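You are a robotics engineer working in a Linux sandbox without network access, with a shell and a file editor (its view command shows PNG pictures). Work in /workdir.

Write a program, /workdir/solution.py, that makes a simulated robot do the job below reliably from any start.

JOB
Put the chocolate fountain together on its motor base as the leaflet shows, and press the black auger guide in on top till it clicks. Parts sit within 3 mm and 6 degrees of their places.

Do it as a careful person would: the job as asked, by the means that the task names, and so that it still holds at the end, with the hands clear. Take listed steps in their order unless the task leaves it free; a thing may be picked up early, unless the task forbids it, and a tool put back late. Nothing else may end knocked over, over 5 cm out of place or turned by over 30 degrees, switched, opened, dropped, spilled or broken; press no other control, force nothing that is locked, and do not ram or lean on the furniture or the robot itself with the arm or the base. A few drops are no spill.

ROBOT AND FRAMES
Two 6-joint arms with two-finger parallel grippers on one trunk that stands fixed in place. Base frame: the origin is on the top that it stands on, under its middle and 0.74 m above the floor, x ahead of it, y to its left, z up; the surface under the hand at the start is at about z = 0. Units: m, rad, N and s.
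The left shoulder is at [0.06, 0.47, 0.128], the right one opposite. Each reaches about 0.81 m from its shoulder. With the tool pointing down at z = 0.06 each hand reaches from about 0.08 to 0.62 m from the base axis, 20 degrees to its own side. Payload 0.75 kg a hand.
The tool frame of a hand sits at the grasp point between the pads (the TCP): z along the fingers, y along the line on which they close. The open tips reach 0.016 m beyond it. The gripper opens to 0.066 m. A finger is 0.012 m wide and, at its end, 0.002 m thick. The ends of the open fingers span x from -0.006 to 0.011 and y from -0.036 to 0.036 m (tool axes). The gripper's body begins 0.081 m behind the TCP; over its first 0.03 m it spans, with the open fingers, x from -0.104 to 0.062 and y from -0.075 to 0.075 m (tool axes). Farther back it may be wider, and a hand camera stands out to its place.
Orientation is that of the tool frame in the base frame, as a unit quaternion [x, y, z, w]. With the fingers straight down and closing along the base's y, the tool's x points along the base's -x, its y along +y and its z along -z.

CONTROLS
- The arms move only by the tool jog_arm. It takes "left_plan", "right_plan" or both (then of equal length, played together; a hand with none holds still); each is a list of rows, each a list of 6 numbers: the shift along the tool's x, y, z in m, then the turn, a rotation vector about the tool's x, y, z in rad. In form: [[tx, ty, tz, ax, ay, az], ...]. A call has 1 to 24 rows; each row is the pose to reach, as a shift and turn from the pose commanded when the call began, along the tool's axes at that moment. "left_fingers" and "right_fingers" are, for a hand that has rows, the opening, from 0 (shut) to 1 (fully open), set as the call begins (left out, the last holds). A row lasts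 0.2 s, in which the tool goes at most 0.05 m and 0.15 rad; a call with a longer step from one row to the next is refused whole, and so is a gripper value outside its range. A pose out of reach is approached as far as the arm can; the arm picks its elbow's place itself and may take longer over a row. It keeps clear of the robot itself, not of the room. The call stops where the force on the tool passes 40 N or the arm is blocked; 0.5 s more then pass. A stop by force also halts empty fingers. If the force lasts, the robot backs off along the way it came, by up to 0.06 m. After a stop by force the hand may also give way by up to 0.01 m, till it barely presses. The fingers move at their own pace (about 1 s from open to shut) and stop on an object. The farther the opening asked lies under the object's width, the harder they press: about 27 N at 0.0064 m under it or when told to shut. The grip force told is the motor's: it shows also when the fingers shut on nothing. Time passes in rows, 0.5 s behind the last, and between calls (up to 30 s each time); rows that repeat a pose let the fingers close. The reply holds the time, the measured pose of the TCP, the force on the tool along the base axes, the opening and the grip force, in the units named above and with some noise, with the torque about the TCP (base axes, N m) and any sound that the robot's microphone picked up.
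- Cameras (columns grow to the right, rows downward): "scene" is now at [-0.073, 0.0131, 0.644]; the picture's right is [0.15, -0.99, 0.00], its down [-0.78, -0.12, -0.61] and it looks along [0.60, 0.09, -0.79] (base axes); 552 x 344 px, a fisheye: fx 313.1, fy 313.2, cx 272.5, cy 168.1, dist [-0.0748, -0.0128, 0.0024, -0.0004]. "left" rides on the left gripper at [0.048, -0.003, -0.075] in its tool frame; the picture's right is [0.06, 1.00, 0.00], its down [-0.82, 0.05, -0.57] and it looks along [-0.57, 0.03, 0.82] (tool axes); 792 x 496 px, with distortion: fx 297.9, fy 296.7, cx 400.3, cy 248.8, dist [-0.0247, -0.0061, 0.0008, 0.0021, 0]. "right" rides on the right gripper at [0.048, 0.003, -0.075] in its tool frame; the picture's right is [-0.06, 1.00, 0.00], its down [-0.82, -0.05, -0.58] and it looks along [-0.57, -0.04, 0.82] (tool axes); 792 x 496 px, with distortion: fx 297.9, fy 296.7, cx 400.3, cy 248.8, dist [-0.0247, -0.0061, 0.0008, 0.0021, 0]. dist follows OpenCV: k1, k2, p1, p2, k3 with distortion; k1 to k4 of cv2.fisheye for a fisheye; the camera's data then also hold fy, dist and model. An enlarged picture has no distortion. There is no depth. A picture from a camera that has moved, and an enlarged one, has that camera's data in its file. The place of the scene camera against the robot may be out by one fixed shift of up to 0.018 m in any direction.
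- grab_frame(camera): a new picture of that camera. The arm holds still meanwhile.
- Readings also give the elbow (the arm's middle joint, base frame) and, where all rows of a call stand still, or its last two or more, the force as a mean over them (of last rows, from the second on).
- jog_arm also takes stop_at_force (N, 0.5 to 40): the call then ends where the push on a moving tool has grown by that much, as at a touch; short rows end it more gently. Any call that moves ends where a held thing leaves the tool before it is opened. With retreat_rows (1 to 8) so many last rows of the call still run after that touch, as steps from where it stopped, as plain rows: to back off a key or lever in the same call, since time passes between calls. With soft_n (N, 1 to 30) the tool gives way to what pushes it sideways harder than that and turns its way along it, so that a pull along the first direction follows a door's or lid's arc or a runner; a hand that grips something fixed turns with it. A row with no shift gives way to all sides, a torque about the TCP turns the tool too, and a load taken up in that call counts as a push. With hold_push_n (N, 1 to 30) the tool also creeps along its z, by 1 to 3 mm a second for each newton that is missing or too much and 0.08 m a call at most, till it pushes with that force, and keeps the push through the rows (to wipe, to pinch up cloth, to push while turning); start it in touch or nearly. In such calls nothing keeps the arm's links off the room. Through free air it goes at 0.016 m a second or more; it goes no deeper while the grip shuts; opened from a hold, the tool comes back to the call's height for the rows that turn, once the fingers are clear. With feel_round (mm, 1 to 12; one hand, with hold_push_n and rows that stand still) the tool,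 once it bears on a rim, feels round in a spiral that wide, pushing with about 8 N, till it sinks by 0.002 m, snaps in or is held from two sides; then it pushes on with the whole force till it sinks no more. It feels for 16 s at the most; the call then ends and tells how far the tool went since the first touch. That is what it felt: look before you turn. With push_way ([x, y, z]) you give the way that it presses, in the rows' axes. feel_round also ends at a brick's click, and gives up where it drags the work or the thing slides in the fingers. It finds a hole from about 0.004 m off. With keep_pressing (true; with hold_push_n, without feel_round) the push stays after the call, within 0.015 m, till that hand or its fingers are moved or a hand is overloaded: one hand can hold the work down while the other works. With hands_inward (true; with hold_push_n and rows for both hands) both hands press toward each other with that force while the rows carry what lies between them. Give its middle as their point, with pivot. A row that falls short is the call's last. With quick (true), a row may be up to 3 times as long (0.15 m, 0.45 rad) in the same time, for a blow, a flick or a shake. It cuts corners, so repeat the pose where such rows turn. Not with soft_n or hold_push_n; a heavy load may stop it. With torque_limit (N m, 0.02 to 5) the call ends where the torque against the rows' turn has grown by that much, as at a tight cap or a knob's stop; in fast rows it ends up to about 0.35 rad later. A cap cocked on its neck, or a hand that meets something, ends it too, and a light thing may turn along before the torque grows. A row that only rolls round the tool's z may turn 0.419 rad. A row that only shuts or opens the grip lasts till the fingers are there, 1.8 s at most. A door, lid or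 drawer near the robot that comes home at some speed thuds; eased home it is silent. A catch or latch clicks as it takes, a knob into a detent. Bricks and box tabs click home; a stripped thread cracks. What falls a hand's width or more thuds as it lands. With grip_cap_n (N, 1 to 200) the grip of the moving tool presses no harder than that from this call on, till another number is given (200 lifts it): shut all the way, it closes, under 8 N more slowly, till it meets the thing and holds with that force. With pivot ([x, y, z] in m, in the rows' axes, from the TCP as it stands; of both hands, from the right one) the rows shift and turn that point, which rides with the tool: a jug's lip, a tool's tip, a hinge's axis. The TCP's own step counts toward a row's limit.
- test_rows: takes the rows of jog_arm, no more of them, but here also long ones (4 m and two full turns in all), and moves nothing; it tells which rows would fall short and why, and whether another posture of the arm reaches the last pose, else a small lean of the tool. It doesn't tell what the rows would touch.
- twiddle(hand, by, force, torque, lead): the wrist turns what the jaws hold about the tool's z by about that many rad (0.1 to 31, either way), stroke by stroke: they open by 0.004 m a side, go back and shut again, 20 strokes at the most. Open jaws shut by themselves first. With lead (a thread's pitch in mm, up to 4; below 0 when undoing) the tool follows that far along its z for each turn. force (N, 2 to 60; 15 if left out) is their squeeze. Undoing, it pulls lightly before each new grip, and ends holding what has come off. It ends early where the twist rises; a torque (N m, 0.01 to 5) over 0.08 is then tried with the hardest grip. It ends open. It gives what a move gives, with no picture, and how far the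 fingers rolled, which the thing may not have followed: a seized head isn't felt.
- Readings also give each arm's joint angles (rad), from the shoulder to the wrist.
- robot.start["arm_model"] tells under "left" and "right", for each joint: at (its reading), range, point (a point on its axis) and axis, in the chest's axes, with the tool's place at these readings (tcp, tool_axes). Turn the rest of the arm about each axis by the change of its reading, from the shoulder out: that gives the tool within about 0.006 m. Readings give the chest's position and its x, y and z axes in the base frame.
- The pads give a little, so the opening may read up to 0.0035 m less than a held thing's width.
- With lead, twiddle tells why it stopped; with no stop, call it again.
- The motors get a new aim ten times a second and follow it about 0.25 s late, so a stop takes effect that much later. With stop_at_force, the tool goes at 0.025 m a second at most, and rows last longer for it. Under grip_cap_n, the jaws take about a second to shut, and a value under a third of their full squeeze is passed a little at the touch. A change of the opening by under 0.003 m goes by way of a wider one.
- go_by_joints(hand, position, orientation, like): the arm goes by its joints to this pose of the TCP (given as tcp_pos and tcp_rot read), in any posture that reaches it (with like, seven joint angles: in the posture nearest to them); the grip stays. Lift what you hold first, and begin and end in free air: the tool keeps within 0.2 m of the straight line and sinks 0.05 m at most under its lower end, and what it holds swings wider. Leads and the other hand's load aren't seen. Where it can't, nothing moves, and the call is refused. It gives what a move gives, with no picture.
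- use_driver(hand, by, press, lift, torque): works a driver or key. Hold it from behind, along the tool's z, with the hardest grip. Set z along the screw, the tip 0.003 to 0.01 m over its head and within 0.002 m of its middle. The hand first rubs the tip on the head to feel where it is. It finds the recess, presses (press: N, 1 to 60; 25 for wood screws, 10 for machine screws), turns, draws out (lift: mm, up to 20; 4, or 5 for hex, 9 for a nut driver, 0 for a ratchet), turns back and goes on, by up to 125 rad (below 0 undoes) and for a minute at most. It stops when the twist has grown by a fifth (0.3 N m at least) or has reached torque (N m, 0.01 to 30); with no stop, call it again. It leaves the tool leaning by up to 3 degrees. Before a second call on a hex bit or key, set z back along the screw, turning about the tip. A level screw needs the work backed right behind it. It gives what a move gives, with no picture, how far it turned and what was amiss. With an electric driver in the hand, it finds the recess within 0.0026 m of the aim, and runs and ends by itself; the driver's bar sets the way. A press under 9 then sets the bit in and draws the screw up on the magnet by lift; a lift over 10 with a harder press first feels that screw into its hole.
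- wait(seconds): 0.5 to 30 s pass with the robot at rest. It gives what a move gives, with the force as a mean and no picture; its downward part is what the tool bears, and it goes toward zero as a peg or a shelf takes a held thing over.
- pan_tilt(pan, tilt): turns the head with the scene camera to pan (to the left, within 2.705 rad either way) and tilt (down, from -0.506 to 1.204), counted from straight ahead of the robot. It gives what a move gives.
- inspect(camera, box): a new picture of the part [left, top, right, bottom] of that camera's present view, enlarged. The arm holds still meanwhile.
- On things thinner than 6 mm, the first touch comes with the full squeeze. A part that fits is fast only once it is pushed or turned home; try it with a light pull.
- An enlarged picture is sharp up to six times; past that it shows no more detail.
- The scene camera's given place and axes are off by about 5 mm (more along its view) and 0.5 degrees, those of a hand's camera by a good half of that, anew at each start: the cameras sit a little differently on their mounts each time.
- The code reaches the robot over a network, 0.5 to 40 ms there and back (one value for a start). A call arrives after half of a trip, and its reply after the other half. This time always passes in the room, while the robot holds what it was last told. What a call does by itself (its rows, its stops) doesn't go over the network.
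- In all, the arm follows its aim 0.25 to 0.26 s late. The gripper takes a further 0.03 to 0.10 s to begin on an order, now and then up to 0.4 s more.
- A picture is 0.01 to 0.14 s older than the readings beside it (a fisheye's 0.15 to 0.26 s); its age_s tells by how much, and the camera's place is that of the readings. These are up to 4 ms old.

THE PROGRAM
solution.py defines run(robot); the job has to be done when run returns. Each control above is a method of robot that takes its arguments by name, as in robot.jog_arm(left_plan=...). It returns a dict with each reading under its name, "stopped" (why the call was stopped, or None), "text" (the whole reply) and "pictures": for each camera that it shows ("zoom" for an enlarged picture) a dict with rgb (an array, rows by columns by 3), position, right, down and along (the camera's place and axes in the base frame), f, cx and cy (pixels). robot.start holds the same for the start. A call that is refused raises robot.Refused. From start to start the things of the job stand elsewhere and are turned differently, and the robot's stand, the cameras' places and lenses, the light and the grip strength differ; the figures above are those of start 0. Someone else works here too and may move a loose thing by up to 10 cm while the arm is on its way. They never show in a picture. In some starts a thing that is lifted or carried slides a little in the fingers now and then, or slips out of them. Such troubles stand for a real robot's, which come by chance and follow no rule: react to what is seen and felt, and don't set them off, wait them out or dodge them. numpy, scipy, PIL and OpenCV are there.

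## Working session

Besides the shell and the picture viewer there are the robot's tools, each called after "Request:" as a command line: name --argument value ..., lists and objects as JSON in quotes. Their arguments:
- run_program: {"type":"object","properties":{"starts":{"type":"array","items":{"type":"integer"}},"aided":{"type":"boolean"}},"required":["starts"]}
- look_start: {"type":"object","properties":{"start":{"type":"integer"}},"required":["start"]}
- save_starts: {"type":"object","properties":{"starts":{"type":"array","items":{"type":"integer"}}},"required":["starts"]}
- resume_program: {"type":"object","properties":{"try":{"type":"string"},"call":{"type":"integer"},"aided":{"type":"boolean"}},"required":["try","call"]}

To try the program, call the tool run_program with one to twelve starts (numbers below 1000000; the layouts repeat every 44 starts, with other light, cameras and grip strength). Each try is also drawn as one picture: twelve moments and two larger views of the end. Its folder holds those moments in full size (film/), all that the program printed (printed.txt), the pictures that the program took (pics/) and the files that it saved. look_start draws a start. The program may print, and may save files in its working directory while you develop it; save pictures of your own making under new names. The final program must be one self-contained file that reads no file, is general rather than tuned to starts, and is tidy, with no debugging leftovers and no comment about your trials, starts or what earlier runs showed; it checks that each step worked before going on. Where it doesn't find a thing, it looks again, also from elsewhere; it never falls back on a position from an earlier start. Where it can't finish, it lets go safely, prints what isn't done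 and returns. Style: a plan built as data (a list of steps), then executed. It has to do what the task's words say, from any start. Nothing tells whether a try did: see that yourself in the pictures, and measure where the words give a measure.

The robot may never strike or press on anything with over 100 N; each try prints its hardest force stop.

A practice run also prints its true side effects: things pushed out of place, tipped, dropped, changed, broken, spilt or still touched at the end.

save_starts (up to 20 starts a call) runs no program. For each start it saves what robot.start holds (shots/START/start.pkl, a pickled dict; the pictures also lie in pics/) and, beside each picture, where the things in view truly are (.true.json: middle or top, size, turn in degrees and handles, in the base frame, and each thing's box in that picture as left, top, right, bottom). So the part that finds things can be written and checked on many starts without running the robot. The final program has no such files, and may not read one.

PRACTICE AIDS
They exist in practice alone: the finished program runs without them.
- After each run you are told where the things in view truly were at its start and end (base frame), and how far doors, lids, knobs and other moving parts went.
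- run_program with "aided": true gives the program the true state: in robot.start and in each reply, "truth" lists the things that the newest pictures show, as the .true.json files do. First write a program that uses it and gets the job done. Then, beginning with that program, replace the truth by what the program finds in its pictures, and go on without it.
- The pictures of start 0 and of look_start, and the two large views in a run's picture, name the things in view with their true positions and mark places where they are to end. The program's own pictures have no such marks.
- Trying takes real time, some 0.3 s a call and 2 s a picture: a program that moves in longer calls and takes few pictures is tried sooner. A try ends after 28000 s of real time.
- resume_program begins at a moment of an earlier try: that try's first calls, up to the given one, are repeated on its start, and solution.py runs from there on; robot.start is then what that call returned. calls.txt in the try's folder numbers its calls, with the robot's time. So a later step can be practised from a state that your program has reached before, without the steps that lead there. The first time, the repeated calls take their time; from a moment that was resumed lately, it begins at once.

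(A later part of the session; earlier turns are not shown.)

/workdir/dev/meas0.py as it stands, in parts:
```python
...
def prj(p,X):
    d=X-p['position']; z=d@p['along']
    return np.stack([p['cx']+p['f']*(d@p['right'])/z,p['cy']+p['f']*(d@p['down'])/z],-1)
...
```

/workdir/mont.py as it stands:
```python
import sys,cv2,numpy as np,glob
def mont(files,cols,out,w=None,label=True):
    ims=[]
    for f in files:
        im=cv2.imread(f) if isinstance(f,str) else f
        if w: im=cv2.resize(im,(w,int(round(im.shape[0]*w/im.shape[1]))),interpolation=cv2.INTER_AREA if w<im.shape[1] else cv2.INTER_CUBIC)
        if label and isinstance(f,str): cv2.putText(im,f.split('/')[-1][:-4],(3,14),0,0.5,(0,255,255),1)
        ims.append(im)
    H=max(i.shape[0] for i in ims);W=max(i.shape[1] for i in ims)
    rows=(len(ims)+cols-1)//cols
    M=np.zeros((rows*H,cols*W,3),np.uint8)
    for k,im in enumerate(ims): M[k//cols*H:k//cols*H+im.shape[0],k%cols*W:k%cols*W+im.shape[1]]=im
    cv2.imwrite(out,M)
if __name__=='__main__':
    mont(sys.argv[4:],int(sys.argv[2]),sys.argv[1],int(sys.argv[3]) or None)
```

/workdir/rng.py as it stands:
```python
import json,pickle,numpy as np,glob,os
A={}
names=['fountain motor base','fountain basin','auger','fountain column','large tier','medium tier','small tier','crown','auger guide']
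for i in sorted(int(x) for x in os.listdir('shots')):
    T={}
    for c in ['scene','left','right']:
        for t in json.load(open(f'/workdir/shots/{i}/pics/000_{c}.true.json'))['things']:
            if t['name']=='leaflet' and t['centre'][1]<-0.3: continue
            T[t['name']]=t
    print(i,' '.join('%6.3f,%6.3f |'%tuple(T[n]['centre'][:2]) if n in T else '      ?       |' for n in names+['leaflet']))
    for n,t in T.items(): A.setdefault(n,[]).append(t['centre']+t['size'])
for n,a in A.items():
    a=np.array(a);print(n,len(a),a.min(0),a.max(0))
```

```bash
cd /workdir
cat > dev/vis.py <<'E'
# ---------------------------------------------------------------- geometry

UP = np.array([0.0, 0.0, 1.0])


def unit(v):
    return v / np.maximum(np.linalg.norm(v, axis=-1, keepdims=True), 1e-12)


def turn(rotvec):
    return Rotation.from_rotvec(rotvec).as_matrix()


def turn_between(a, b):
    """Rotation vector of the shortest turn from direction a to direction b."""
    cross = np.cross(a, b)
    return unit(cross) * np.arctan2(np.linalg.norm(cross), a @ b)


def pose(position, rotation=None):
    out = np.eye(4)
    out[:3, 3] = position
    if rotation is not None:
        out[:3, :3] = rotation
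    return out


def inverse(T):
    return pose(-T[:3, :3].T @ T[:3, 3], T[:3, :3].T)


def apply(T, points):
    return np.asarray(points) @ T[:3, :3].T + T[:3, 3]


def nudged(T, step, about=None):
    """T shifted by step[:3] and turned by step[3:] about a point, in the outer frame's axes."""
    about = T[:3, 3] if about is None else about
    R = turn(step[3:])
    return pose(about + R @ (T[:3, 3] - about) + step[:3], R @ T[:3, :3])


# ---------------------------------------------------------------- shapes


class Shape:
    """A body of revolution, given in mm: its section, its sharp circles and its outlined walls."""

    def __init__(self, section, circles, walls=(), helix=None):
        self.section = np.array(section, float) / 1000
        self.circles = np.array(circles, float).reshape(-1, 2) / 1000
        self.walls = np.array(walls, float).reshape(-1, 4) / 1000
        self.helix = helix
        self.radius, self.height = self.section.max(axis=0)

    def edges(self, eye, spacing):
        """Points and tangents of the lines that may show from eye, in the shape's frame."""
        points, tangents = [], []
        for r, z in self.circles:
            a = np.linspace(0, 2 * np.pi, int(np.clip(2 * np.pi * r / spacing, 16, 160)), endpoint=False)
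            points.append(np.c_[r * np.cos(a), r * np.sin(a), np.full_like(a, z)])
            tangents.append(np.c_[-np.sin(a), np.cos(a), 0 * a])
        bearing, away = np.arctan2(eye[1], eye[0]), max(np.hypot(eye[0], eye[1]), 1e-6)
        for r0, z0, r1, z1 in self.walls:
            cosine = (r0 + (r1 - r0) * (eye[2] - z0) / (z1 - z0)) / away
            if abs(cosine) < 1:
                count = int(np.clip(abs(z1 - z0) / spacing, 2, 40))
                t = (np.arange(count)[:, None] + 0.5) / count
                for a in bearing + np.arccos(cosine) * np.array([-1, 1]):
                    low, high = (np.array([r * np.cos(a), r * np.sin(a), z]) for r, z in ((r0, z0), (r1, z1)))
                    points.append(low + t * (high - low))
                    tangents.append(np.tile(unit(high - low), (count, 1)))
        return np.vstack(points), np.vstack(tangents)

    def hides(self, points, eye):
        """Which of the points, in the shape's frame, lie behind its surface as seen from eye."""
        ray = unit(eye - points)
        x, y, z = (points + 0.0012 * ray).T[:, :, None]
        dx, dy, dz = ray.T[:, :, None]
        (r0, z0), (r1, z1) = self.section[:-1].T, self.section[1:].T
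        z1 = np.where(abs(z1 - z0) < 1e-6, z0 + 1e-6, z1)
        slope = (r1 - r0) / (z1 - z0)
        r, dr = r0 + slope * (z - z0), slope * dz
        a, b, c = dx * dx + dy * dy - dr * dr, x * dx + y * dy - r * dr, x * x + y * y - r * r
        disc = b * b - a * c
        hidden = np.zeros(len(points), bool)
        for sign in (-1, 1):
            t = (-b + sign * np.sqrt(np.maximum(disc, 0))) / np.where(abs(a) < 1e-12, 1e-12, a)
            share = (z + t * dz - z0) / (z1 - z0)
            hidden |= ((disc > 0) & (t > 0) & (share >= 0) & (share <= 1)).any(axis=1)
        return hidden


# ---------------------------------------------------------------- pictures


class View:
    """A picture without distortion, with its camera's pose and its edges."""

    def __init__(self, picture):
        rgb = picture["rgb"]
        self.f, self.cx, self.cy = picture["f"], picture["cx"], picture["cy"]
        if picture.get("model") == "radial":
            given = np.array([[self.f, 0, self.cx], [0, picture["fy"], self.cy], [0, 0, 1]])
            plain = np.array([[self.f, 0, self.cx], [0, self.f, self.cy], [0, 0, 1]])
            rgb = cv2.undistort(rgb, given, np.array(picture["dist"], float), None, plain)
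        axes = Rotation.from_matrix(np.array([picture[k] for k in ("right", "down", "along")]).T)
        self.camera = pose(picture["position"], axes.as_matrix())
        self.rgb = rgb
        self.height, self.width = rgb.shape[:2]
        tone = cv2.GaussianBlur(np.log(rgb.astype(np.float32) + 30), (0, 0), 0.8)
        gx, gy = (cv2.Sobel(tone, cv2.CV_32F, *order, scale=0.125) for order in ((1, 0), (0, 1)))
        self.tensor = np.dstack([(gx * gx).mean(2), (gy * gy).mean(2), (gx * gy).mean(2)])
        self.noise = max(2.5 * float(np.sqrt(np.median(self.tensor[::3, ::3, :2].sum(2)))), 0.006)
        self.fields = {}

    def project(self, points):
        local = (points - self.camera[:3, 3]) @ self.camera[:3, :3]
        return local[..., :2] / np.maximum(local[..., 2:], 1e-3) * self.f + (self.cx, self.cy)

    def inside(self, pixels, margin=3):
        return ((pixels >= margin) & (pixels <= (self.width - 1 - margin, self.height - 1 - margin))).all(-1)

    def pixel_size(self, point):
        return max((point - self.camera[:3, 3]) @ self.camera[:3, 2], 0.02) / self.f

    def strength(self, gradient):
        return gradient ** 2 / (gradient ** 2 + self.noise ** 2)

    def field(self, blur):
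        """The thinned edges as doubled-angle vectors, spread over blur pixels."""
        blur = round(float(blur) * 2) / 2
        if 0 not in self.fields:
            xx, yy, xy = np.moveaxis(self.tensor, 2, 0)
            size = np.sqrt(np.hypot(xx - yy, 2 * xy))
            angle = np.arctan2(2 * xy, xx - yy)
            u, v = np.meshgrid(np.arange(self.width, dtype=np.float32), np.arange(self.height, dtype=np.float32))
            du, dv = np.cos(angle / 2), np.sin(angle / 2)
            ridge = ((size >= cv2.remap(size, u + du, v + dv, cv2.INTER_LINEAR))
                     & (size > cv2.remap(size, u - du, v - dv, cv2.INTER_LINEAR)))
            self.fields[0] = np.dstack([np.cos(angle), np.sin(angle)]) * (ridge * self.strength(size))[..., None]
        if blur not in self.fields:
            spread = cv2.GaussianBlur(self.fields[0], (0, 0), blur) * np.float32(2.5 * blur)
            self.fields[blur] = spread / np.maximum(1, np.linalg.norm(spread, axis=2, keepdims=True))
        return self.fields[blur]

    def crossings(self, pixels, normals, reach):
        """Along each normal: the offsets of edges that run the same way, and their strengths."""
        steps = np.arange(-np.ceil(reach) - 1, np.ceil(reach) + 1.1, 0.5)
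        at = (pixels[:, None] + steps[:, None] * normals[:, None]).astype(np.float32)
        xx, yy, xy = np.moveaxis(cv2.remap(self.tensor, at[..., 0], at[..., 1], cv2.INTER_CUBIC), 2, 0)
        nx, ny = normals.T[:, :, None]
        square = np.maximum(xx * nx * nx + yy * ny * ny + 2 * xy * nx * ny, 0)
        size, agree = np.sqrt(square), np.clip(square / np.maximum(xx + yy, 1e-12), 0, 1)
        before, here, after = size[:, :-2], size[:, 1:-1], size[:, 2:]
        shift = 0.25 * (after - before) / np.maximum(2 * here - before - after, 1e-9)
        peak = (here > before) & (here >= after)
        return steps[1:-1] + shift * peak, peak * self.strength(here) * agree[:, 1:-1] ** 6


def outline(view, shape, T, others=(), spacing=5):
    """World points and picture normals of the shape's edges that show in the view."""
    eye = view.camera[:3, 3]
    own_eye = apply(inverse(T), eye)
    points, tangents = shape.edges(own_eye, spacing * view.pixel_size(apply(T, UP * shape.height / 2)))
    keep = ~shape.hides(points, own_eye)
    points, tangents = apply(T, points[keep]), tangents[keep] @ T[:3, :3].T
    keep = view.inside(view.project(points))
    for other, where in others:
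        back = inverse(where)
        keep &= ~other.hides(apply(back, points), apply(back, eye))
    points, tangents = points[keep], tangents[keep]
    along = unit(view.project(points + 1e-4 * tangents) - view.project(points))
    return points, np.c_[-along[:, 1], along[:, 0]]


def match(view, points, normals, shifts, blur):
    """Mean agreement of the picture's edges with an outline, for each shift of it."""
    field = view.field(max(1.0, blur))
    doubled = np.c_[normals[:, 0] ** 2 - normals[:, 1] ** 2, 2 * normals[:, 0] * normals[:, 1]].astype(np.float32)
    own = ((points - view.camera[:3, 3]) @ view.camera[:3, :3]).astype(np.float32)
    moves = (shifts @ view.camera[:3, :3]).astype(np.float32)
    scores = []
    for block in np.array_split(moves, len(moves) // 4000 + 1):
        x, y, z = (block[:, k, None] + own[:, k] for k in range(3))
        z = np.float32(view.f) / np.maximum(z, np.float32(0.01))
        found = cv2.remap(field, x * z + np.float32(view.cx), y * z + np.float32(view.cy), cv2.INTER_LINEAR)
        scores.append(found.reshape(len(block), -1) @ doubled.ravel())
    return np.concatenate(scores) / len(points)


Fit = namedtuple("Fit", "pose score spread count")


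def refine(views, shape, T, sigma, others=(), reach=0.002, prior=None):
    """Fit the shape's pose to the edges of the views. sigma: how far it may lie from the prior pose."""
    prior = T if prior is None else prior
    stiffness = np.diag(1 / np.asarray(sigma, float) ** 2)
    normal, score, count = stiffness, 0.0, 0
    for width in (1.0, 0.45, 0.2):
        sets = []
        for view in views:
            points, normals = outline(view, shape, T, others)
            if len(points) < 6:
                continue
            pixels = view.project(points)
            arms = points - T[:3, 3]
            ways = [np.broadcast_to(e, arms.shape) for e in np.eye(3)] + [np.cross(e, arms) for e in np.eye(3)]
            slopes = np.array([((view.project(points + 1e-5 * w) - pixels) * normals).sum(1) for w in ways]).T * 1e5
            span = max(width * reach / view.pixel_size(points.mean(0)), 2.0)
            sets.append((slopes, span, *view.crossings(pixels, normals, 1.3 * span)))
        if not sets:
            return Fit(T, 0.0, np.linalg.inv(stiffness), 0)
        off = np.r_[prior[:3, 3] - T[:3, 3], Rotation.from_matrix(prior[:3, :3] @ T[:3, :3].T).as_rotvec()]
        step = np.zeros(6)
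        for tight in (0.55, 0.55, 0.45, 0.45, 0.35, 0.35):
            normal, pull, score, count = stiffness.copy(), stiffness @ off, 0.0, 0
            for slopes, span, offsets, strengths in sets:
                scale = max(tight * span, 0.8)
                miss = offsets - (slopes @ step)[:, None]
                belief = strengths * np.exp(-0.5 * (miss / scale) ** 2)
                total = belief.sum(1) + 1e-9
                weight = total / (total + 0.3) / (3 * scale) ** 2
                normal += slopes.T @ (slopes * weight[:, None])
                pull += slopes.T @ (weight * (belief * offsets).sum(1) / total)
                score += (strengths * np.exp(-0.5 * (miss / 1.2) ** 2)).max(1).sum()
                count += len(slopes)
            step = np.linalg.solve(normal, pull)
        T = nudged(T, step)
    return Fit(T, score / count, np.linalg.inv(normal), count)
E
cat > dev/head.py <<'E'
from collections import namedtuple

import cv2
import numpy as np
from scipy.spatial.transform import Rotation

E
cat > dev/shapes.py <<'E'
def tier_shape(rim, bore):
    collar = bore + 3
    dome = [(collar + (rim - collar) * s, z) for s, z in ((0, 21.5), (0.35, 20), (0.62, 15), (0.85, 7), (1, 0.5))]
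    return Shape([(rim, 0)] + dome[::-1] + [(collar, 33), (bore, 33), (bore, 16), (rim - 2, 0), (rim, 0)],
                 [(bore, 33), (collar, 33), (bore, 16), (collar, 21.5), (rim, 0.5)])


SHAPES = {
    "motor base": Shape([(0, 0), (73, 0), (73, 8), (60.5, 60), (7.8, 60), (7.8, 72), (4, 72), (4, 92), (0, 92)],
                        [(73, 0), (72.5, 8), (60.5, 60), (7.8, 60), (7.5, 72), (3.3, 92)],
                        [(72.5, 8, 60.5, 60), (7.8, 60, 7.8, 72), (4, 73, 4, 91)]),
    "basin": Shape([(8.5, 0), (60, 0), (91, 15), (101, 40), (101, 42), (96.5, 42), (87, 16), (60, 4), (31.5, 4),
                    (31.5, 16), (29, 16), (29, 4), (8.5, 4), (8.5, 0)],
                   [(101, 42), (96.5, 42), (91, 15), (31.5, 16), (29, 16), (31.5, 4), (29, 4), (8.5, 4), (8.5, 0)]),
    "column": Shape([(14.7, 0), (27.5, 0), (27.5, 60), (24.5, 60), (24.5, 85), (22, 85), (22, 110), (19.5, 110),
                     (19.5, 136), (16.7, 136), (16.7, 148), (14.7, 148), (14.7, 0)],
                    [(27.5, 0), (27.5, 60), (24.5, 60), (24.5, 85), (22, 85), (22, 110), (19.5, 110),
                     (19.5, 136), (16.7, 136), (16.7, 148), (14.7, 148)]),
    "large tier": tier_shape(72, 25.5),
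    "medium tier": tier_shape(58, 23),
    "small tier": tier_shape(45, 20.5),
    "crown": Shape([(17.6, 0), (21, 0), (21, 5), (29, 11), (29, 21), (27, 21), (27, 13), (17.6, 8), (17.6, 0)],
                   [(29, 21), (27, 21), (29, 11), (27, 13), (17.6, 8), (17.6, 0)]),
    "auger guide": Shape([(0, 0), (14.5, 0), (14.5, 8), (17, 8), (17, 12), (8.7, 12), (8.7, 33), (7.5, 34), (0, 34)],
                         [(14.5, 0), (17, 8), (17, 12), (8.7, 12), (8.3, 33)], [(8.7, 13, 8.7, 32)]),
}
E
cat > dev/tools.py <<'E'
import pickle,glob,sys,os
sys.path.insert(0,'/workdir')
from mont import mont
np.set_printoptions(precision=4,suppress=True,linewidth=170)
TRUE={'motor base':'fountain motor base','basin':'fountain basin','column':'fountain column'}
def overlay(view,items,others=(),scale=1,crop=None):
    im=cv2.cvtColor(view.rgb,cv2.COLOR_RGB2BGR)
    if scale!=1: im=cv2.resize(im,None,fx=scale,fy=scale,interpolation=cv2.INTER_CUBIC)
    allp=[]
    for k,(sh,T) in enumerate(items):
        P,N=outline(view,sh,T,[o for j,o in enumerate(items) if j!=k]+list(others),spacing=7/scale)
        U=(view.project(P)+0.5)*scale-0.5; allp.append(U)
        for u in U: cv2.circle(im,tuple(int(x) for x in np.round(u*16)),12,[(0,0,255),(0,255,0),(255,255,0),(255,0,255)][k%4],-1,cv2.LINE_AA,4)
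    if crop is not None and len(allp[0]):
        U=allp[0]; c=(U.min(0)+U.max(0))/2; s=(U.max(0)-U.min(0)).max()/2*crop
        M=np.float32([[1,0,s-c[0]],[0,1,s-c[1]]]); im=cv2.warpAffine(im,M,(int(2*s),int(2*s)))
    return im
def grid(a,b,c,step):
    return np.stack(np.meshgrid(*[np.arange(-np.floor(x/step),np.floor(x/step)+.1)*step for x in (a,b,c)],indexing='ij'),-1).reshape(-1,3)
E
cat > dev/meas1.py <<'E'
S=[pickle.load(open(f,'rb')) for f in sorted(glob.glob('/workdir/runs/006_start*/survey.pkl'))]
out={}
ims=[]
for n,sh in SHAPES.items():
    for k,D in enumerate(S):
        tn=TRUE.get(n,n); v=View(D['parts'][tn]); T=pose(D['truth'][tn]['centre'][:2]+[0])
        P,N=outline(v,sh,T,spacing=12)
        G=grid(.024,.024,.02,.001)@np.eye(3); 
        ray=unit(T[:3,3]-v.camera[:3,3]); e1=unit(np.cross(ray,UP)); e2=np.cross(ray,e1)
        G=grid(.026,.026,0,.0007); G=G[:,:1]*e1+G[:,1:2]*e2
        G=np.vstack([G+ray*d for d in np.arange(-.021,.022,.007)])
        s=match(v,P,N,G,1.5); T1=nudged(T,np.r_[G[s.argmax()],0,0,0])
        F=refine([v],sh,T1,[.02,.02,.02,.01,.01,1],reach=0.0012)
        out[n,k]=F.pose
        print(n,k,np.round((F.pose[:3,3]-T[:3,3])*1e3,1),np.round(np.degrees(F.pose[:2,2]),2),'%.2f %.2f'%(s.max(),F.score))
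        if k==0: ims.append(overlay(v,[(sh,F.pose)],scale=2,crop=1.1))
pickle.dump(out,open('/workdir/dev/poses.pkl','wb'))
mont(ims,3,'/workdir/v/a.png',w=600)
E
cat dev/head.py dev/vis.py dev/shapes.py dev/tools.py dev/meas1.py > /tmp/t.py; time python3 /tmp/t.py
```

```text
motor base 0 [ 2.   5.2 -8.5] [-0.31 -0.23] 0.77 0.72
motor base 1 [ -1.1  -4.3 -14.5] [0.49 0.37] 0.76 0.73
motor base 2 [ 6.5 -6.7 -0.7] [-0.17 -0.  ] 0.73 0.66
motor base 3 [ -8.1   3.7 -23.4] [0.06 0.57] 0.64 0.72
motor base 4 [-3.8 -5.6 -3.5] [-0.08  0.35] 0.71 0.62
motor base 5 [8.  6.9 1.1] [-0.41  0.07] 0.74 0.71
motor base 6 [ 1.6  2.5 -5. ] [-0.12 -0.03] 0.80 0.72
motor base 7 [  0.5  -2.7 -18.3] [-0.2  -0.74] 0.83 0.81
basin 0 [ 0.3  2.8 -2.8] [-0.45 -0.49] 0.75 0.70
basin 1 [ -3.3  -6.1 -14. ] [0.43 0.17] 0.77 0.68
basin 2 [ 6.2 -8.9 -1.8] [-0.33  0.16] 0.71 0.62
basin 3 [-12.6   2.1 -19.5] [ 0.52 -0.29] 0.74 0.67
basin 4 [-7.4 -6.8 -2.9] [0.05 0.23] 0.72 0.65
basin 5 [4.4 3.6 5.5] [-0.51 -0.12] 0.71 0.67
basin 6 [-2.8  0.2 -1.3] [-0.18 -0.03] 0.77 0.70
basin 7 [-4.3 -8.7 -9.9] [0.26 0.19] 0.79 0.73
column 0 [-2.2  4.9 -1.5] [-0.32 -0.46] 0.89 0.80
column 1 [-3.2 -7.1 -3.9] [0.62 0.28] 0.91 0.81
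column 2 [  5.2 -11.7   5.7] [-0.42 -0.31] 0.81 0.62
column 3 [-13.5   1.5  -9.4] [ 0.04 -0.51] 0.86 0.72
column 4 [-8.5 -5.8  5.9] [0.12 0.29] 0.89 0.77
column 5 [3.1 5.1 7.8] [-0.36 -0.02] 0.85 0.79
column 6 [-1.2  0.7 -0.9] [0.19 0.02] 0.86 0.78
column 7 [-9.4 -7.2 -2.9] [-0.58 -0.08] 0.68 0.56
large tier 0 [  0.8   5.6 -11.7] [-1.32 -0.05] 0.59 0.65
large tier 1 [  1.2  -3.5 -15.4] [-0.15  0.39] 0.75 0.68
large tier 2 [ 6.4 -6.6 -2.5] [-1.17  0.64] 0.53 0.57
large tier 3 [ -9.    5.4 -25. ] [ 0.13 -0.15] 0.80 0.78
large tier 4 [-3.4 -4.5 -2.7] [-0.88  0.87] 0.60 0.59
large tier 5 [7.7 7.5 1.8] [-1.15  0.28] 0.53 0.51
large tier 6 [ 2.7  3.9 -5.9] [-1.06  0.49] 0.59 0.65
large tier 7 [ -1.6  -5.2 -12. ] [-0.6   0.58] 0.62 0.64
medium tier 0 [ 0.3  6.2 -9.4] [-0.62 -0.41] 0.75 0.74
medium tier 1 [  0.   -3.4 -16.4] [-0.04  0.2 ] 0.78 0.67
medium tier 2 [ 6.  -6.8 -2.7] [-0.6   0.13] 0.70 0.67
medium tier 3 [ -9.6   5.1 -25.6] [ 0.04 -0.16] 0.73 0.69
medium tier 4 [-4.4 -4.4 -3.7] [-0.33  0.23] 0.73 0.68
medium tier 5 [6.8 6.7 1.2] [-0.82 -0.03] 0.74 0.70
medium tier 6 [ 1.7  3.9 -5.5] [-0.47 -0.02] 0.80 0.72
medium tier 7 [ -1.6  -6.1 -12.4] [-0.11  0.13] 0.75 0.72
small tier 0 [  0.1   7.3 -13.6] [-0.42 -0.43] 0.77 0.87
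small tier 1 [  0.8  -4.4 -14.1] [0.33 0.23] 0.83 0.86
small tier 2 [ 6.6 -5.6 -3.3] [-0.3   0.21] 0.78 0.80
small tier 3 [ -9.9   5.4 -25.1] [ 0.23 -0.06] 0.74 0.72
small tier 4 [-3.4 -4.7 -2.8] [-0.05  0.33] 0.80 0.81
small tier 5 [7.3 7.2 0.1] [-0.5  -0.03] 0.72 0.72
small tier 6 [ 2.6  3.7 -6.5] [-0.32  0.03] 0.82 0.80
small tier 7 [ -1.8  -5.6 -12. ] [0.12 0.14] 0.82 0.84
crown 0 [-0.2  6.9 -9.4] [-0.74 -0.14] 0.78 0.71
crown 1 [ -0.1  -4.2 -11.8] [-0.21  0.11] 0.84 0.75
crown 2 [ 5.6 -6.6 -0.9] [-0.53  0.08] 0.78 0.66
crown 3 [ -6.5   4.8 -27.7] [-0.1  -0.12] 0.79 0.64
crown 4 [-3.8 -4.6 -2. ] [-0.48  0.37] 0.79 0.67
crown 5 [6.8 7.1 0.9] [-0.07  0.33] 0.76 0.72
crown 6 [ 1.8  3.4 -4. ] [-0.43  0.35] 0.78 0.71
crown 7 [-1.7 -5.  -9.9] [-0.31  0.47] 0.80 0.70
auger guide 0 [-1.6  3.9 -4.9] [-0.09  0.03] 0.70 0.57
auger guide 1 [ -1.7  -5.7 -13.4] [0.06 0.05] 0.70 0.60
auger guide 2 [ 6.9 -6.1 -4. ] [-0.02 -0.  ] 0.73 0.66
auger guide 3 [-11.5   4.6 -24. ] [ 0.08 -0.02] 0.66 0.59
auger guide 4 [ -0.1  -4.8 -12.1] [0.   0.03] 0.50 0.50
auger guide 5 [4.8 7.9 4. ] [ 0.03 -0.  ] 0.71 0.62
auger guide 6 [ 0.8  4.3 -4. ] [-0.03 -0.14] 0.71 0.65
auger guide 7 [ -1.7  -5.1 -10.8] [0.17 0.02] 0.75 0.68
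real	0m7.083s
user	0m13.002s
sys	0m0.385s
```

View /workdir/v/a.png

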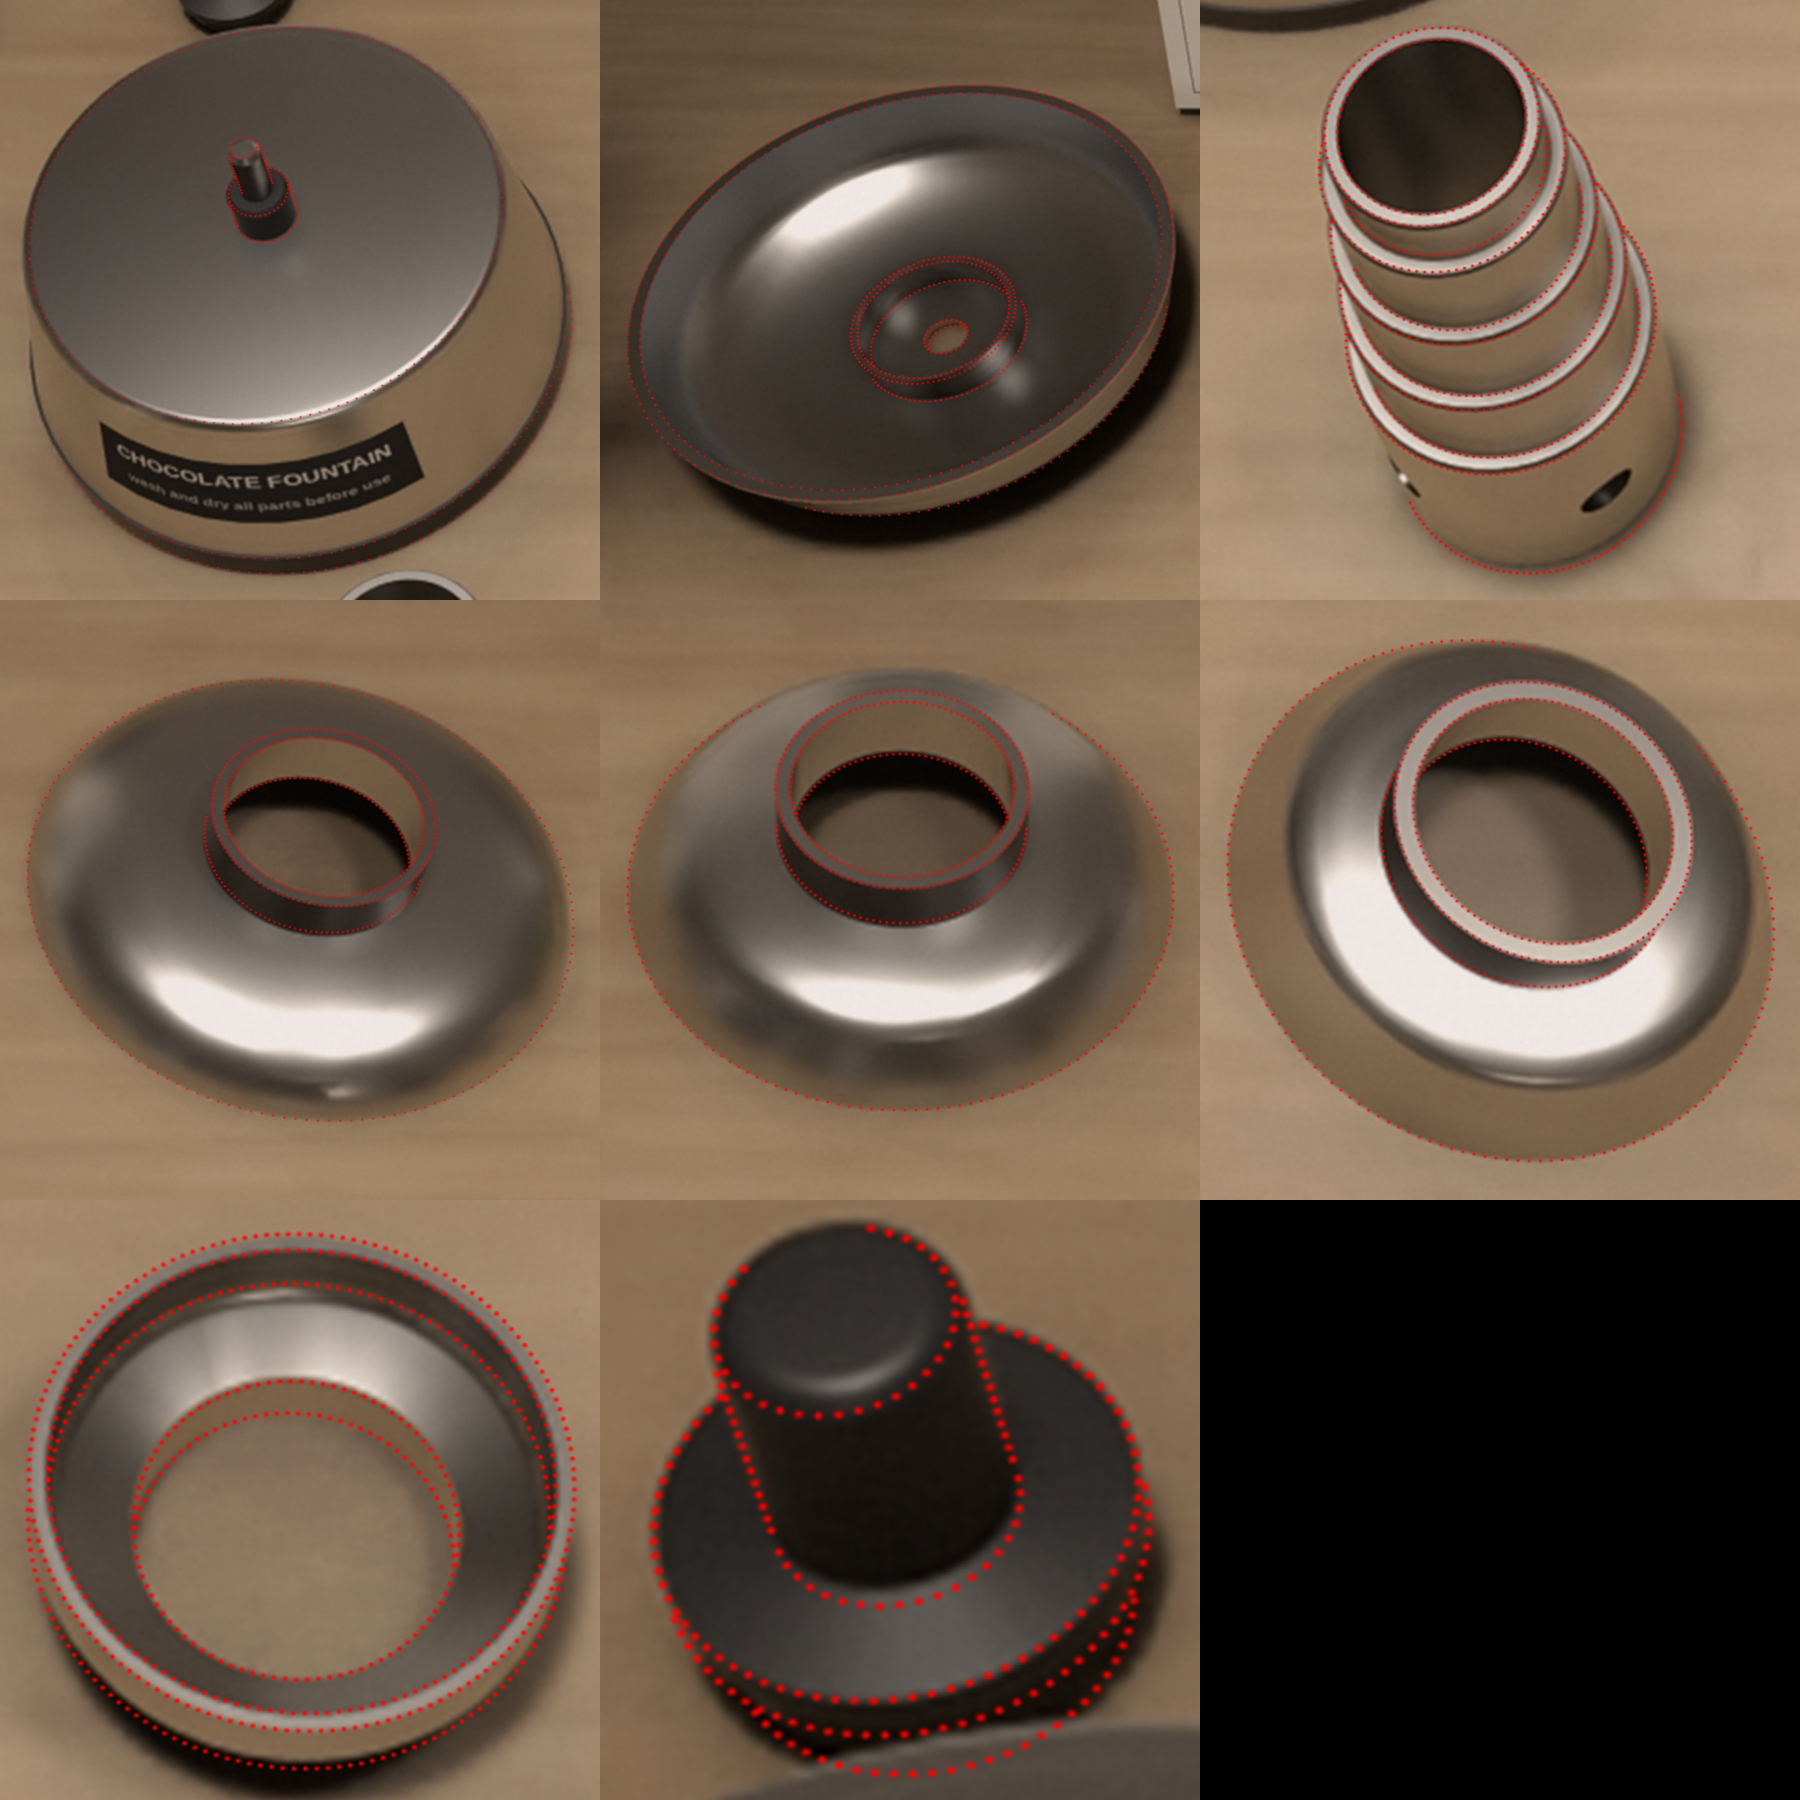

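```bash
cd /workdir && cat > dev/arm0.py <<'E'
# ---------------------------------------------------------------- arms

JOINTS = [0, 1, 3, 4, 5, 6]


def about_z(angle):
    c, s = np.cos(angle), np.sin(angle)
    return np.array([[c, -s, 0], [s, c, 0], [0, 0, 1.0]])


def about_y(angle):
    c, s = np.cos(angle), np.sin(angle)
    return np.array([[c, 0, s], [0, 1.0, 0], [-s, 0, c]])


def tool_axes(heading, lean):
    """The tool pointing down, leaning toward the heading, its fingers closing level."""
    return about_z(heading) @ about_y(np.pi - lean)


def wrapped(angle):
    return (angle + np.pi) % (2 * np.pi) - np.pi


class Linkage:
    """An arm's kinematics: waist, shoulder, elbow and a roll-pitch-roll wrist."""

    def __init__(self, model, chest):
        points = np.array(model["point"])
        self.shoulder = points[1] + chest
        self.signs = np.array([1, 1, 1, 1, 1, 1.0])
        self.signs[[0, 3, 5]] = np.sign(model["axis"][0][2])
        upper = points[3] - points[1]
        self.upper = np.linalg.norm(upper)
        self.fore = np.linalg.norm(points[5] - points[3])
        self.hand = np.linalg.norm(model["tcp"] - points[5])
        waist = self.signs[0] * model["at"][0]
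        self.bend = np.arctan2(upper[:2] @ (np.cos(waist), np.sin(waist)), upper[2]) - model["at"][1]
        self.limits = np.array(model["range"])[JOINTS]

    def links(self, q):
        """The elbow, the wrist and the tool's pose."""
        waist = about_z(q[0])
        elbow = self.shoulder + waist @ about_y(q[1] + self.bend) @ UP * self.upper
        forearm = waist @ about_y(q[1] + q[2])
        wrist = elbow + forearm @ UP * self.fore
        R = forearm @ about_z(q[3]) @ about_y(q[4]) @ about_z(q[5])
        return elbow, wrist, pose(wrist + R[:, 2] * self.hand, R)

    def tool(self, q):
        return self.links(q)[2]

    def solve(self, T):
        """Joint angles for a tool pose (elbow up, wrist bent down), or None if it is too far."""
        x, y, z = T[:3, 3] - T[:3, 2] * self.hand - self.shoulder
        span = np.sqrt(x * x + y * y + z * z)
        cosine = (span ** 2 - self.upper ** 2 - self.fore ** 2) / (2 * self.upper * self.fore)
        if abs(cosine) >= 1:
            return None
        knee = np.arccos(cosine)
        rise = np.arctan2(np.hypot(x, y), z) - np.arctan2(self.fore * np.sin(knee), self.upper + self.fore * cosine)
        waist = np.arctan2(y, x)
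        W = (about_z(waist) @ about_y(rise + knee)).T @ T[:3, :3]
        return np.array([waist, rise - self.bend, knee + self.bend, np.arctan2(W[1, 2], W[0, 2]),
                         np.arccos(np.clip(W[2, 2], -1, 1)), np.arctan2(W[2, 1], -W[2, 0])])

    def jacobian(self, q, point=(0, 0, 0)):
        """How a point of the tool shifts and turns with each joint."""
        T = self.tool(q)
        columns = []
        for step in np.eye(6) * 1e-5:
            moved = self.tool(q + step)
            columns.append(np.r_[apply(moved, point) - apply(T, point),
                                 Rotation.from_matrix(moved[:3, :3] @ T[:3, :3].T).as_rotvec()])
        return np.array(columns).T * 1e5

    def bearing(self, point):
        return np.arctan2(point[1] - self.shoulder[1], point[0] - self.shoulder[0])
E
cat > /tmp/t.py <<'E'
exec(open('/workdir/dev/head.py').read()+open('/workdir/dev/vis.py').read()+open('/workdir/dev/arm0.py').read()+open('/workdir/dev/tools.py').read())
for s in (7,0,3):
  st=pickle.load(open(f'/workdir/shots/{s}/start.pkl','rb'))
  for h in ('left','right'):
    L=Linkage(st['arm_model'][h],np.array(st['chest position'])); print(L.upper,L.fore,L.hand,L.bend,L.shoulder)
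    T=pose(st[h+'_tcp_pos'],Rotation.from_quat(st[h+'_tcp_rot']).as_matrix()); print(L.solve(T)*L.signs-np.array(st['arm_model'][h]['at'])[JOINTS])
st=pickle.load(open(f'/workdir/shots/7/start.pkl','rb'));h='left';L=Linkage(st['arm_model'][h],np.array(st['chest position']))
log=pickle.load(open('/workdir/runs/005_start7/log.pkl','rb'))
for k,a,r,_ in log[::2]:
    if 'cmd' not in a: continue
    T=pose(r[h+'_tcp_pos'],Rotation.from_quat(r[h+'_tcp_rot']).as_matrix()); q=L.solve(T)
    print(np.round((L.solve(pose(*a['cmd']))-q)*1e3,1),np.round((q*L.signs-np.array(r[h+'_joint angles'])[JOINTS])*1e3,1))
E
python3 /tmp/t.py
```

```text
0.3059262983138259 0.3000038999746503 0.1997445618784151 0.19605619224074927 [0.06   0.4701 0.128 ]
[-0.0003 -0.0013  0.0019  0.     -0.0021  0.0005]
0.3059147266804918 0.3000374809919587 0.1997367767838462 0.19604177191807554 [ 0.06   -0.4699  0.128 ]
[-0.0003 -0.      0.0002  0.0004 -0.0013 -0.0005]
0.3059333750998737 0.30000648326327883 0.1997416831810526 0.19589368786397268 [0.0599 0.47   0.1282]
[-0.0002  0.0001  0.0002 -0.0006 -0.0011  0.0016]
0.3058866620171595 0.29995442987227244 0.199753297845117 0.19604554256005668 [ 0.0599 -0.47    0.1282]
[-0.0004  0.0013 -0.0021 -0.0001  0.0009 -0.0002]
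0.3058057716917717 0.30006844219277706 0.1997617080423573 0.19592841123038063 [0.0599 0.47   0.1279]
[-0.0007 -0.0001 -0.0002  0.0006 -0.0012  0.0011]
0.3058603276006877 0.30005449505048243 0.19974939299031674 0.1957363104472234 [ 0.0599 -0.47    0.1279]
[-0.0007  0.0002 -0.0003  0.0013 -0.0003 -0.0014]
[-0.3 -0.3  0.4  2.  -0.  -0.5] [-1.4 -0.9  0.3  2.  -1.8 -0.4]
[  9.6   1.1 -12.3 -20.2  -5.5  15.4] [ 0.1 -0.1  1.7 -1.3 -1.2  1.6]
[  9.4   0.1 -12.3 -20.1  -4.6  15.2] [ 1.9  0.4  0.  -1.2 -2.   1.4]
[  8.5  -0.4 -12.4 -19.1  -4.2  12.1] [ 1.  -1.   0.5 -0.2 -2.   0.4]
[  8.2   0.3 -14.1 -19.   -3.1  11.8] [ 0.7 -0.1  0.7 -0.1 -2.   2. ]
[  8.  -12.9   0.8 -18.8  -4.8  11.5] [ 0.5  0.  -0.5  0.1 -1.   1.7]
[  8.8 -18.9   7.2 -19.2  -5.3  12.4] [ 1.3 -0.1 -0.3 -0.4 -1.1  2.7]
[  8.7 -18.6   7.4 -19.2  -5.7  12.4] [ 1.2  0.6  1.  -0.3 -1.   2.6]
[  9.2 -17.5   6.3 -19.5  -5.8  13. ] [ 1.7  0.4  1.3 -0.6 -1.2  3.2]
[  8.9  -3.6  -5.  -20.3  -6.6  12.8] [ 1.4  0.1  1.  -1.4 -0.3  3. ]
[ 13.8  -3.4  -4.9 -20.3  -5.8  15. ] [-0.3 -0.1  0.9  0.2 -1.1  0.6]
[ 11.3  -3.   -5.8 -20.1  -3.3  12.4] [ 0.6 -0.4  1.7 -0.9 -3.5  0.4]
[ 16.1  -3.3  -4.9 -22.9  -3.8  18. ] [ 1.4  0.   1.6 -1.4 -2.9 -0.1]
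[ 12.2  -3.2  -4.3 -18.   -4.9  12.7] [-0.3  0.7  0.3  2.4 -1.4 -0.3]
[  2.6  -3.5  -4.3 -16.4  -4.2   5.4] [ 0.2  0.4  0.8 -0.3 -2.4  0.6]
[  0.9  -3.6  -3.6 -15.8  -4.8   5.4] [-0.3  0.2  0.4  0.  -2.   1.8]
[  1.2  -4.5  -2.9 -15.3  -5.    3.7] [-0.9 -1.  -0.1  0.3 -1.9 -0.7]
[  1.8  -3.3  -3.5 -15.9  -5.6   6.3] [ 0.9 -2.3  0.5 -0.7 -1.3  2.2]
[ 14.7  -4.6  -2.2 -21.8  -5.7  16.3] [ 1.2 -1.  -0.8 -0.9 -1.2  0.5]
[ 14.8  -4.4  -9.  -22.5   0.7  19.3] [ 1.3 -1.3  1.6 -1.6 -2.9  3.5]
[ 13.8  -4.8 -14.2 -21.3  -2.6  16. ] [ 0.3 -1.   0.1 -0.4 -0.9  2.2]
[ 12.7  -4.3 -14.8 -19.5  -4.2  14.2] [ 1.2 -1.6  1.6 -0.6 -2.1  2.4]
[ 12.7  -3.8 -13.9 -20.3  -3.9  13.9] [ 1.2 -2.   1.5 -1.4 -1.3  2.2]
[ 11.   -5.9   3.1 -19.3  -9.6  11.2] [-0.5 -0.1 -2.  -0.4  1.1  1.4]
[ 11.2  -4.8   5.7 -19.6  -8.9  11.7] [-0.3 -1.1 -0.3 -0.7 -1.   1.9]
[ 11.1  -4.6   4.1 -19.7  -7.6  11.8] [ 1.5  0.9 -1.6 -0.8  0.4  2.1]
[ 11.4  -2.8   2.8 -19.8  -7.6  11.5] [ 1.9 -0.6  0.7 -0.9 -1.9  1.8]
[ 11.1  -4.2  -6.6 -19.8  -1.6  12.2] [ 1.6  0.6  0.7 -0.9 -1.3  2.4]
```

```bash
cd /workdir && cat > dev/e3.py <<'E'
class Arm:
    def __init__(s,robot,h):
        s.robot,s.h=robot,h; s.L=Linkage(robot.start['arm_model'][h],np.array(robot.start['chest position']))
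        s.last=robot.start; s.slack=np.array([.0045,.008,.008,.003,.004,.004]); s.lean=np.zeros(6)
    @property
    def T(s): return pose(s.last[s.h+'_tcp_pos'],Rotation.from_quat(s.last[s.h+'_tcp_rot']).as_matrix())
    @property
    def q(s): return s.L.solve(s.T)
    def play(s,path,hold=2,**k):
        q0=s.q; prev=q0; lean=s.lean.copy(); aims=[]
        for q in path:
            lean=np.where(abs(q-prev)>1e-4,np.sign(q-prev),lean); prev=np.where(abs(q-prev)>1e-4,q,prev)
            aims.append(q+s.slack*(lean-s.lean))
        aims+=[aims[-1]]*hold; s.lean=lean; base=q0
        for i in range(0,len(aims),24):
            back=inverse(s.L.tool(base)); rows=[]
            for a in aims[i:i+24]:
                D=back@s.L.tool(a); rows.append([float(x) for x in np.r_[D[:3,3],Rotation.from_matrix(D[:3,:3]).as_rotvec()]])
            s.last=s.robot.jog_arm(**{s.h+'_plan':rows},**k); base=aims[i:i+24][-1]
            if s.last['stopped']: print('STOP',s.last['stopped']); break
    def line(s,T,step=0.035,**k):
        A=s.T; a0,a1=s.L.bearing(A[:3,3]),s.L.bearing(T[:3,3]); sh=s.L.shoulder
        p0,p1=about_z(-a0)@(A[:3,3]-sh),about_z(-a1)@(T[:3,3]-sh); R0,R1=about_z(-a0)@A[:3,:3],about_z(-a1)@T[:3,:3]
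        rv=Rotation.from_matrix(R1@R0.T).as_rotvec()
        n=int(np.ceil(max((np.linalg.norm(p1-p0)+abs(a1-a0)*max(p0[0],p1[0]))/step,(np.linalg.norm(rv)+abs(a1-a0))/0.11,1)))
        path=[]
        for t in np.arange(1,n+1)/n:
            Z=about_z(a0+(a1-a0)*t); path.append(s.L.solve(pose(sh+Z@(p0+(p1-p0)*t),Z@turn(rv*t)@R0)))
        s.play(path,**k)
    def fine(s,p,n=4,verbose=False):
        for i in range(n):
            e=p-s.T[:3,3]
            if np.linalg.norm(e)<0.0003: break
            q=s.q; dq=np.r_[np.linalg.solve(s.L.jacobian(q)[:3,:3],e),0,0,0]; dq[abs(dq)<3e-4]=0
            l0=s.lean.copy(); s.play([q+dq])
            if verbose: print('   want',np.round(dq[:3]*1e3,1),'got',np.round((s.q-q)*1e3,1),'rev',(l0!=s.lean)[:3]*1,'err',np.round((p-s.T[:3,3])*1e3,1))
def shot(robot,cam,X=None,size=None,tag=None,A=None):
    if X is None: p=robot.grab_frame(camera=cam)['pictures'][cam]
    else:
        T=A.T; c=apply(T,[0.048,0,-0.075]); sg=1 if cam=='left' else -1
        ax=T[:3,:3]@np.array([[0.06*sg,1,0],[-0.82,0.05*sg,-0.57],[-0.57,0.035*sg,0.82]]).T
        l=(X-c)@ax; u,v=l[:2]/l[2]*298+(400,249); s=size/l[2]*298
        p=robot.inspect(camera=cam,box=[int(max(0,u-s)),int(max(0,v-s)),int(min(792,u+s)),int(min(496,v+s))])['pictures']['zoom']
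    LOG.append(dict(tag=tag,pic=p,cam=cam,reads={h:a.last for h,a in ARMS.items()}))
LOG=[];ARMS={}
def run(robot):
    tr={t['name']:t for t in robot.grab_frame(camera='scene')['truth']}
    robot.start.pop('pictures')
    for h in ('left','right'):
        A=ARMS[h]=Arm(robot,h); A.line(pose(A.L.shoulder+[0.25,0,0.17],tool_axes(0,0)))
    robot.pan_tilt(pan=0,tilt=1.0)
    tr.update({t['name']:t for t in robot.grab_frame(camera='scene')['truth']})
    def visit(h,name,views,size):
        A=ARMS[h]; t=tr[TRUE.get(name,name)]; c=np.array(t['centre']); a=A.L.bearing(c)
        for k,(back,z,lean,dh) in enumerate(views):
            hd=a+dh; p=np.r_[c[:2]-back*np.array([np.cos(hd),np.sin(hd)]),z]
            if k==0: A.line(pose(np.r_[p[:2],max(z,0.24)],tool_axes(hd,lean)))
            A.line(pose(p,tool_axes(hd,lean)),hold=4); print(name,k,np.round((A.T[:3,3]-p)*1e3,1),A.q)
            shot(robot,h,tag=(name,'raw',k,c),A=A); shot(robot,h,c,size,tag=(name,'zoom',k,c),A=A)
    def up(h):
        A=ARMS[h]; T=A.T; T[2,3]=max(0.24,T[2,3]); A.line(T)
    visit('right','large tier',[(0,0.08,0,0),(0.03,0.075,0.5,0),(0.09,0.1,0.6,0)],0.09); up('right')
    visit('right','medium tier',[(0,0.07,0.2,0),(0.03,0.06,0.5,0),(0.08,0.06,0.9,0)],0.075); up('right')
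    visit('right','small tier',[(0,0.07,0,0),(0.02,0.06,0.4,0)],0.06); up('right')
    visit('right','crown',[(0,0.06,0,0),(0.02,0.05,0.5,0),(0.04,0.045,0.9,0)],0.04)
    A=ARMS['right']; c=np.array(tr['crown']['centre']); a=A.L.bearing(c)
    p=np.r_[c[:2],0.06]; A.line(pose(p,tool_axes(a,0.3)),hold=4); A.fine(p,verbose=True)
    rad=about_z(a)@[1,0,0.]; tan=about_z(a)@[0,1,0.]
    for d in (rad,tan,UP):
        for k in (1,2,4,3,2,0,-2,-1,0):
            print('step',k); A.fine(p+d*k*1e-3,verbose=True); shot(robot,'right',c,0.045,tag=('crown','step',k,c),A=A)
    up('right')
    visit('right','auger guide',[(0,0.07,0,0),(0.02,0.05,0.5,0),(0.03,0.04,0.9,0)],0.035); up('right')
    visit('right','motor base',[(0,0.13,0.2,0),(0.05,0.12,0.6,0),(0.1,0.07,0.9,0)],0.1); up('right')
    A.line(pose(A.L.shoulder+[0.25,0,0.17],tool_axes(0,0)))
    visit('left','basin',[(0,0.09,0,0),(0.04,0.08,0.5,0),(0.13,0.06,0.8,0)],0.12); up('left')
    visit('left','auger',[(0,0.2,0,0),(0.0,0.2,0.5,0),(0.07,0.13,0.7,0)],0.1); up('left')
    visit('left','column',[(0,0.19,0,0),(0.0,0.19,0.6,0),(0.08,0.13,0.8,0),(0.1,0.08,1.0,0)],0.1); up('left')
    A=ARMS['left']; A.line(pose([0.25,0.1,0.25],tool_axes(-1.0,0.0)))
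    B=ARMS['right']; B.line(pose([0.2,-0.15,0.3],tool_axes(1.3,1.1)))
    shot(robot,'right',tag=('hand',0)); A.line(pose([0.25,0.1,0.25],tool_axes(-0.2,0.0))); shot(robot,'right',tag=('hand',1))
    A.line(pose([0.25,0.1,0.25],tool_axes(-1.8,0.0))); shot(robot,'right',tag=('hand',2))
    pickle.dump(LOG,open('log.pkl','wb'))
E
cat dev/head.py dev/vis.py dev/shapes.py dev/arm0.py dev/tools.py dev/e3.py > solution.py; python3 -c "
import ast;ast.parse(open('/workdir/solution.py').read())"
```

```text
(no output)
```

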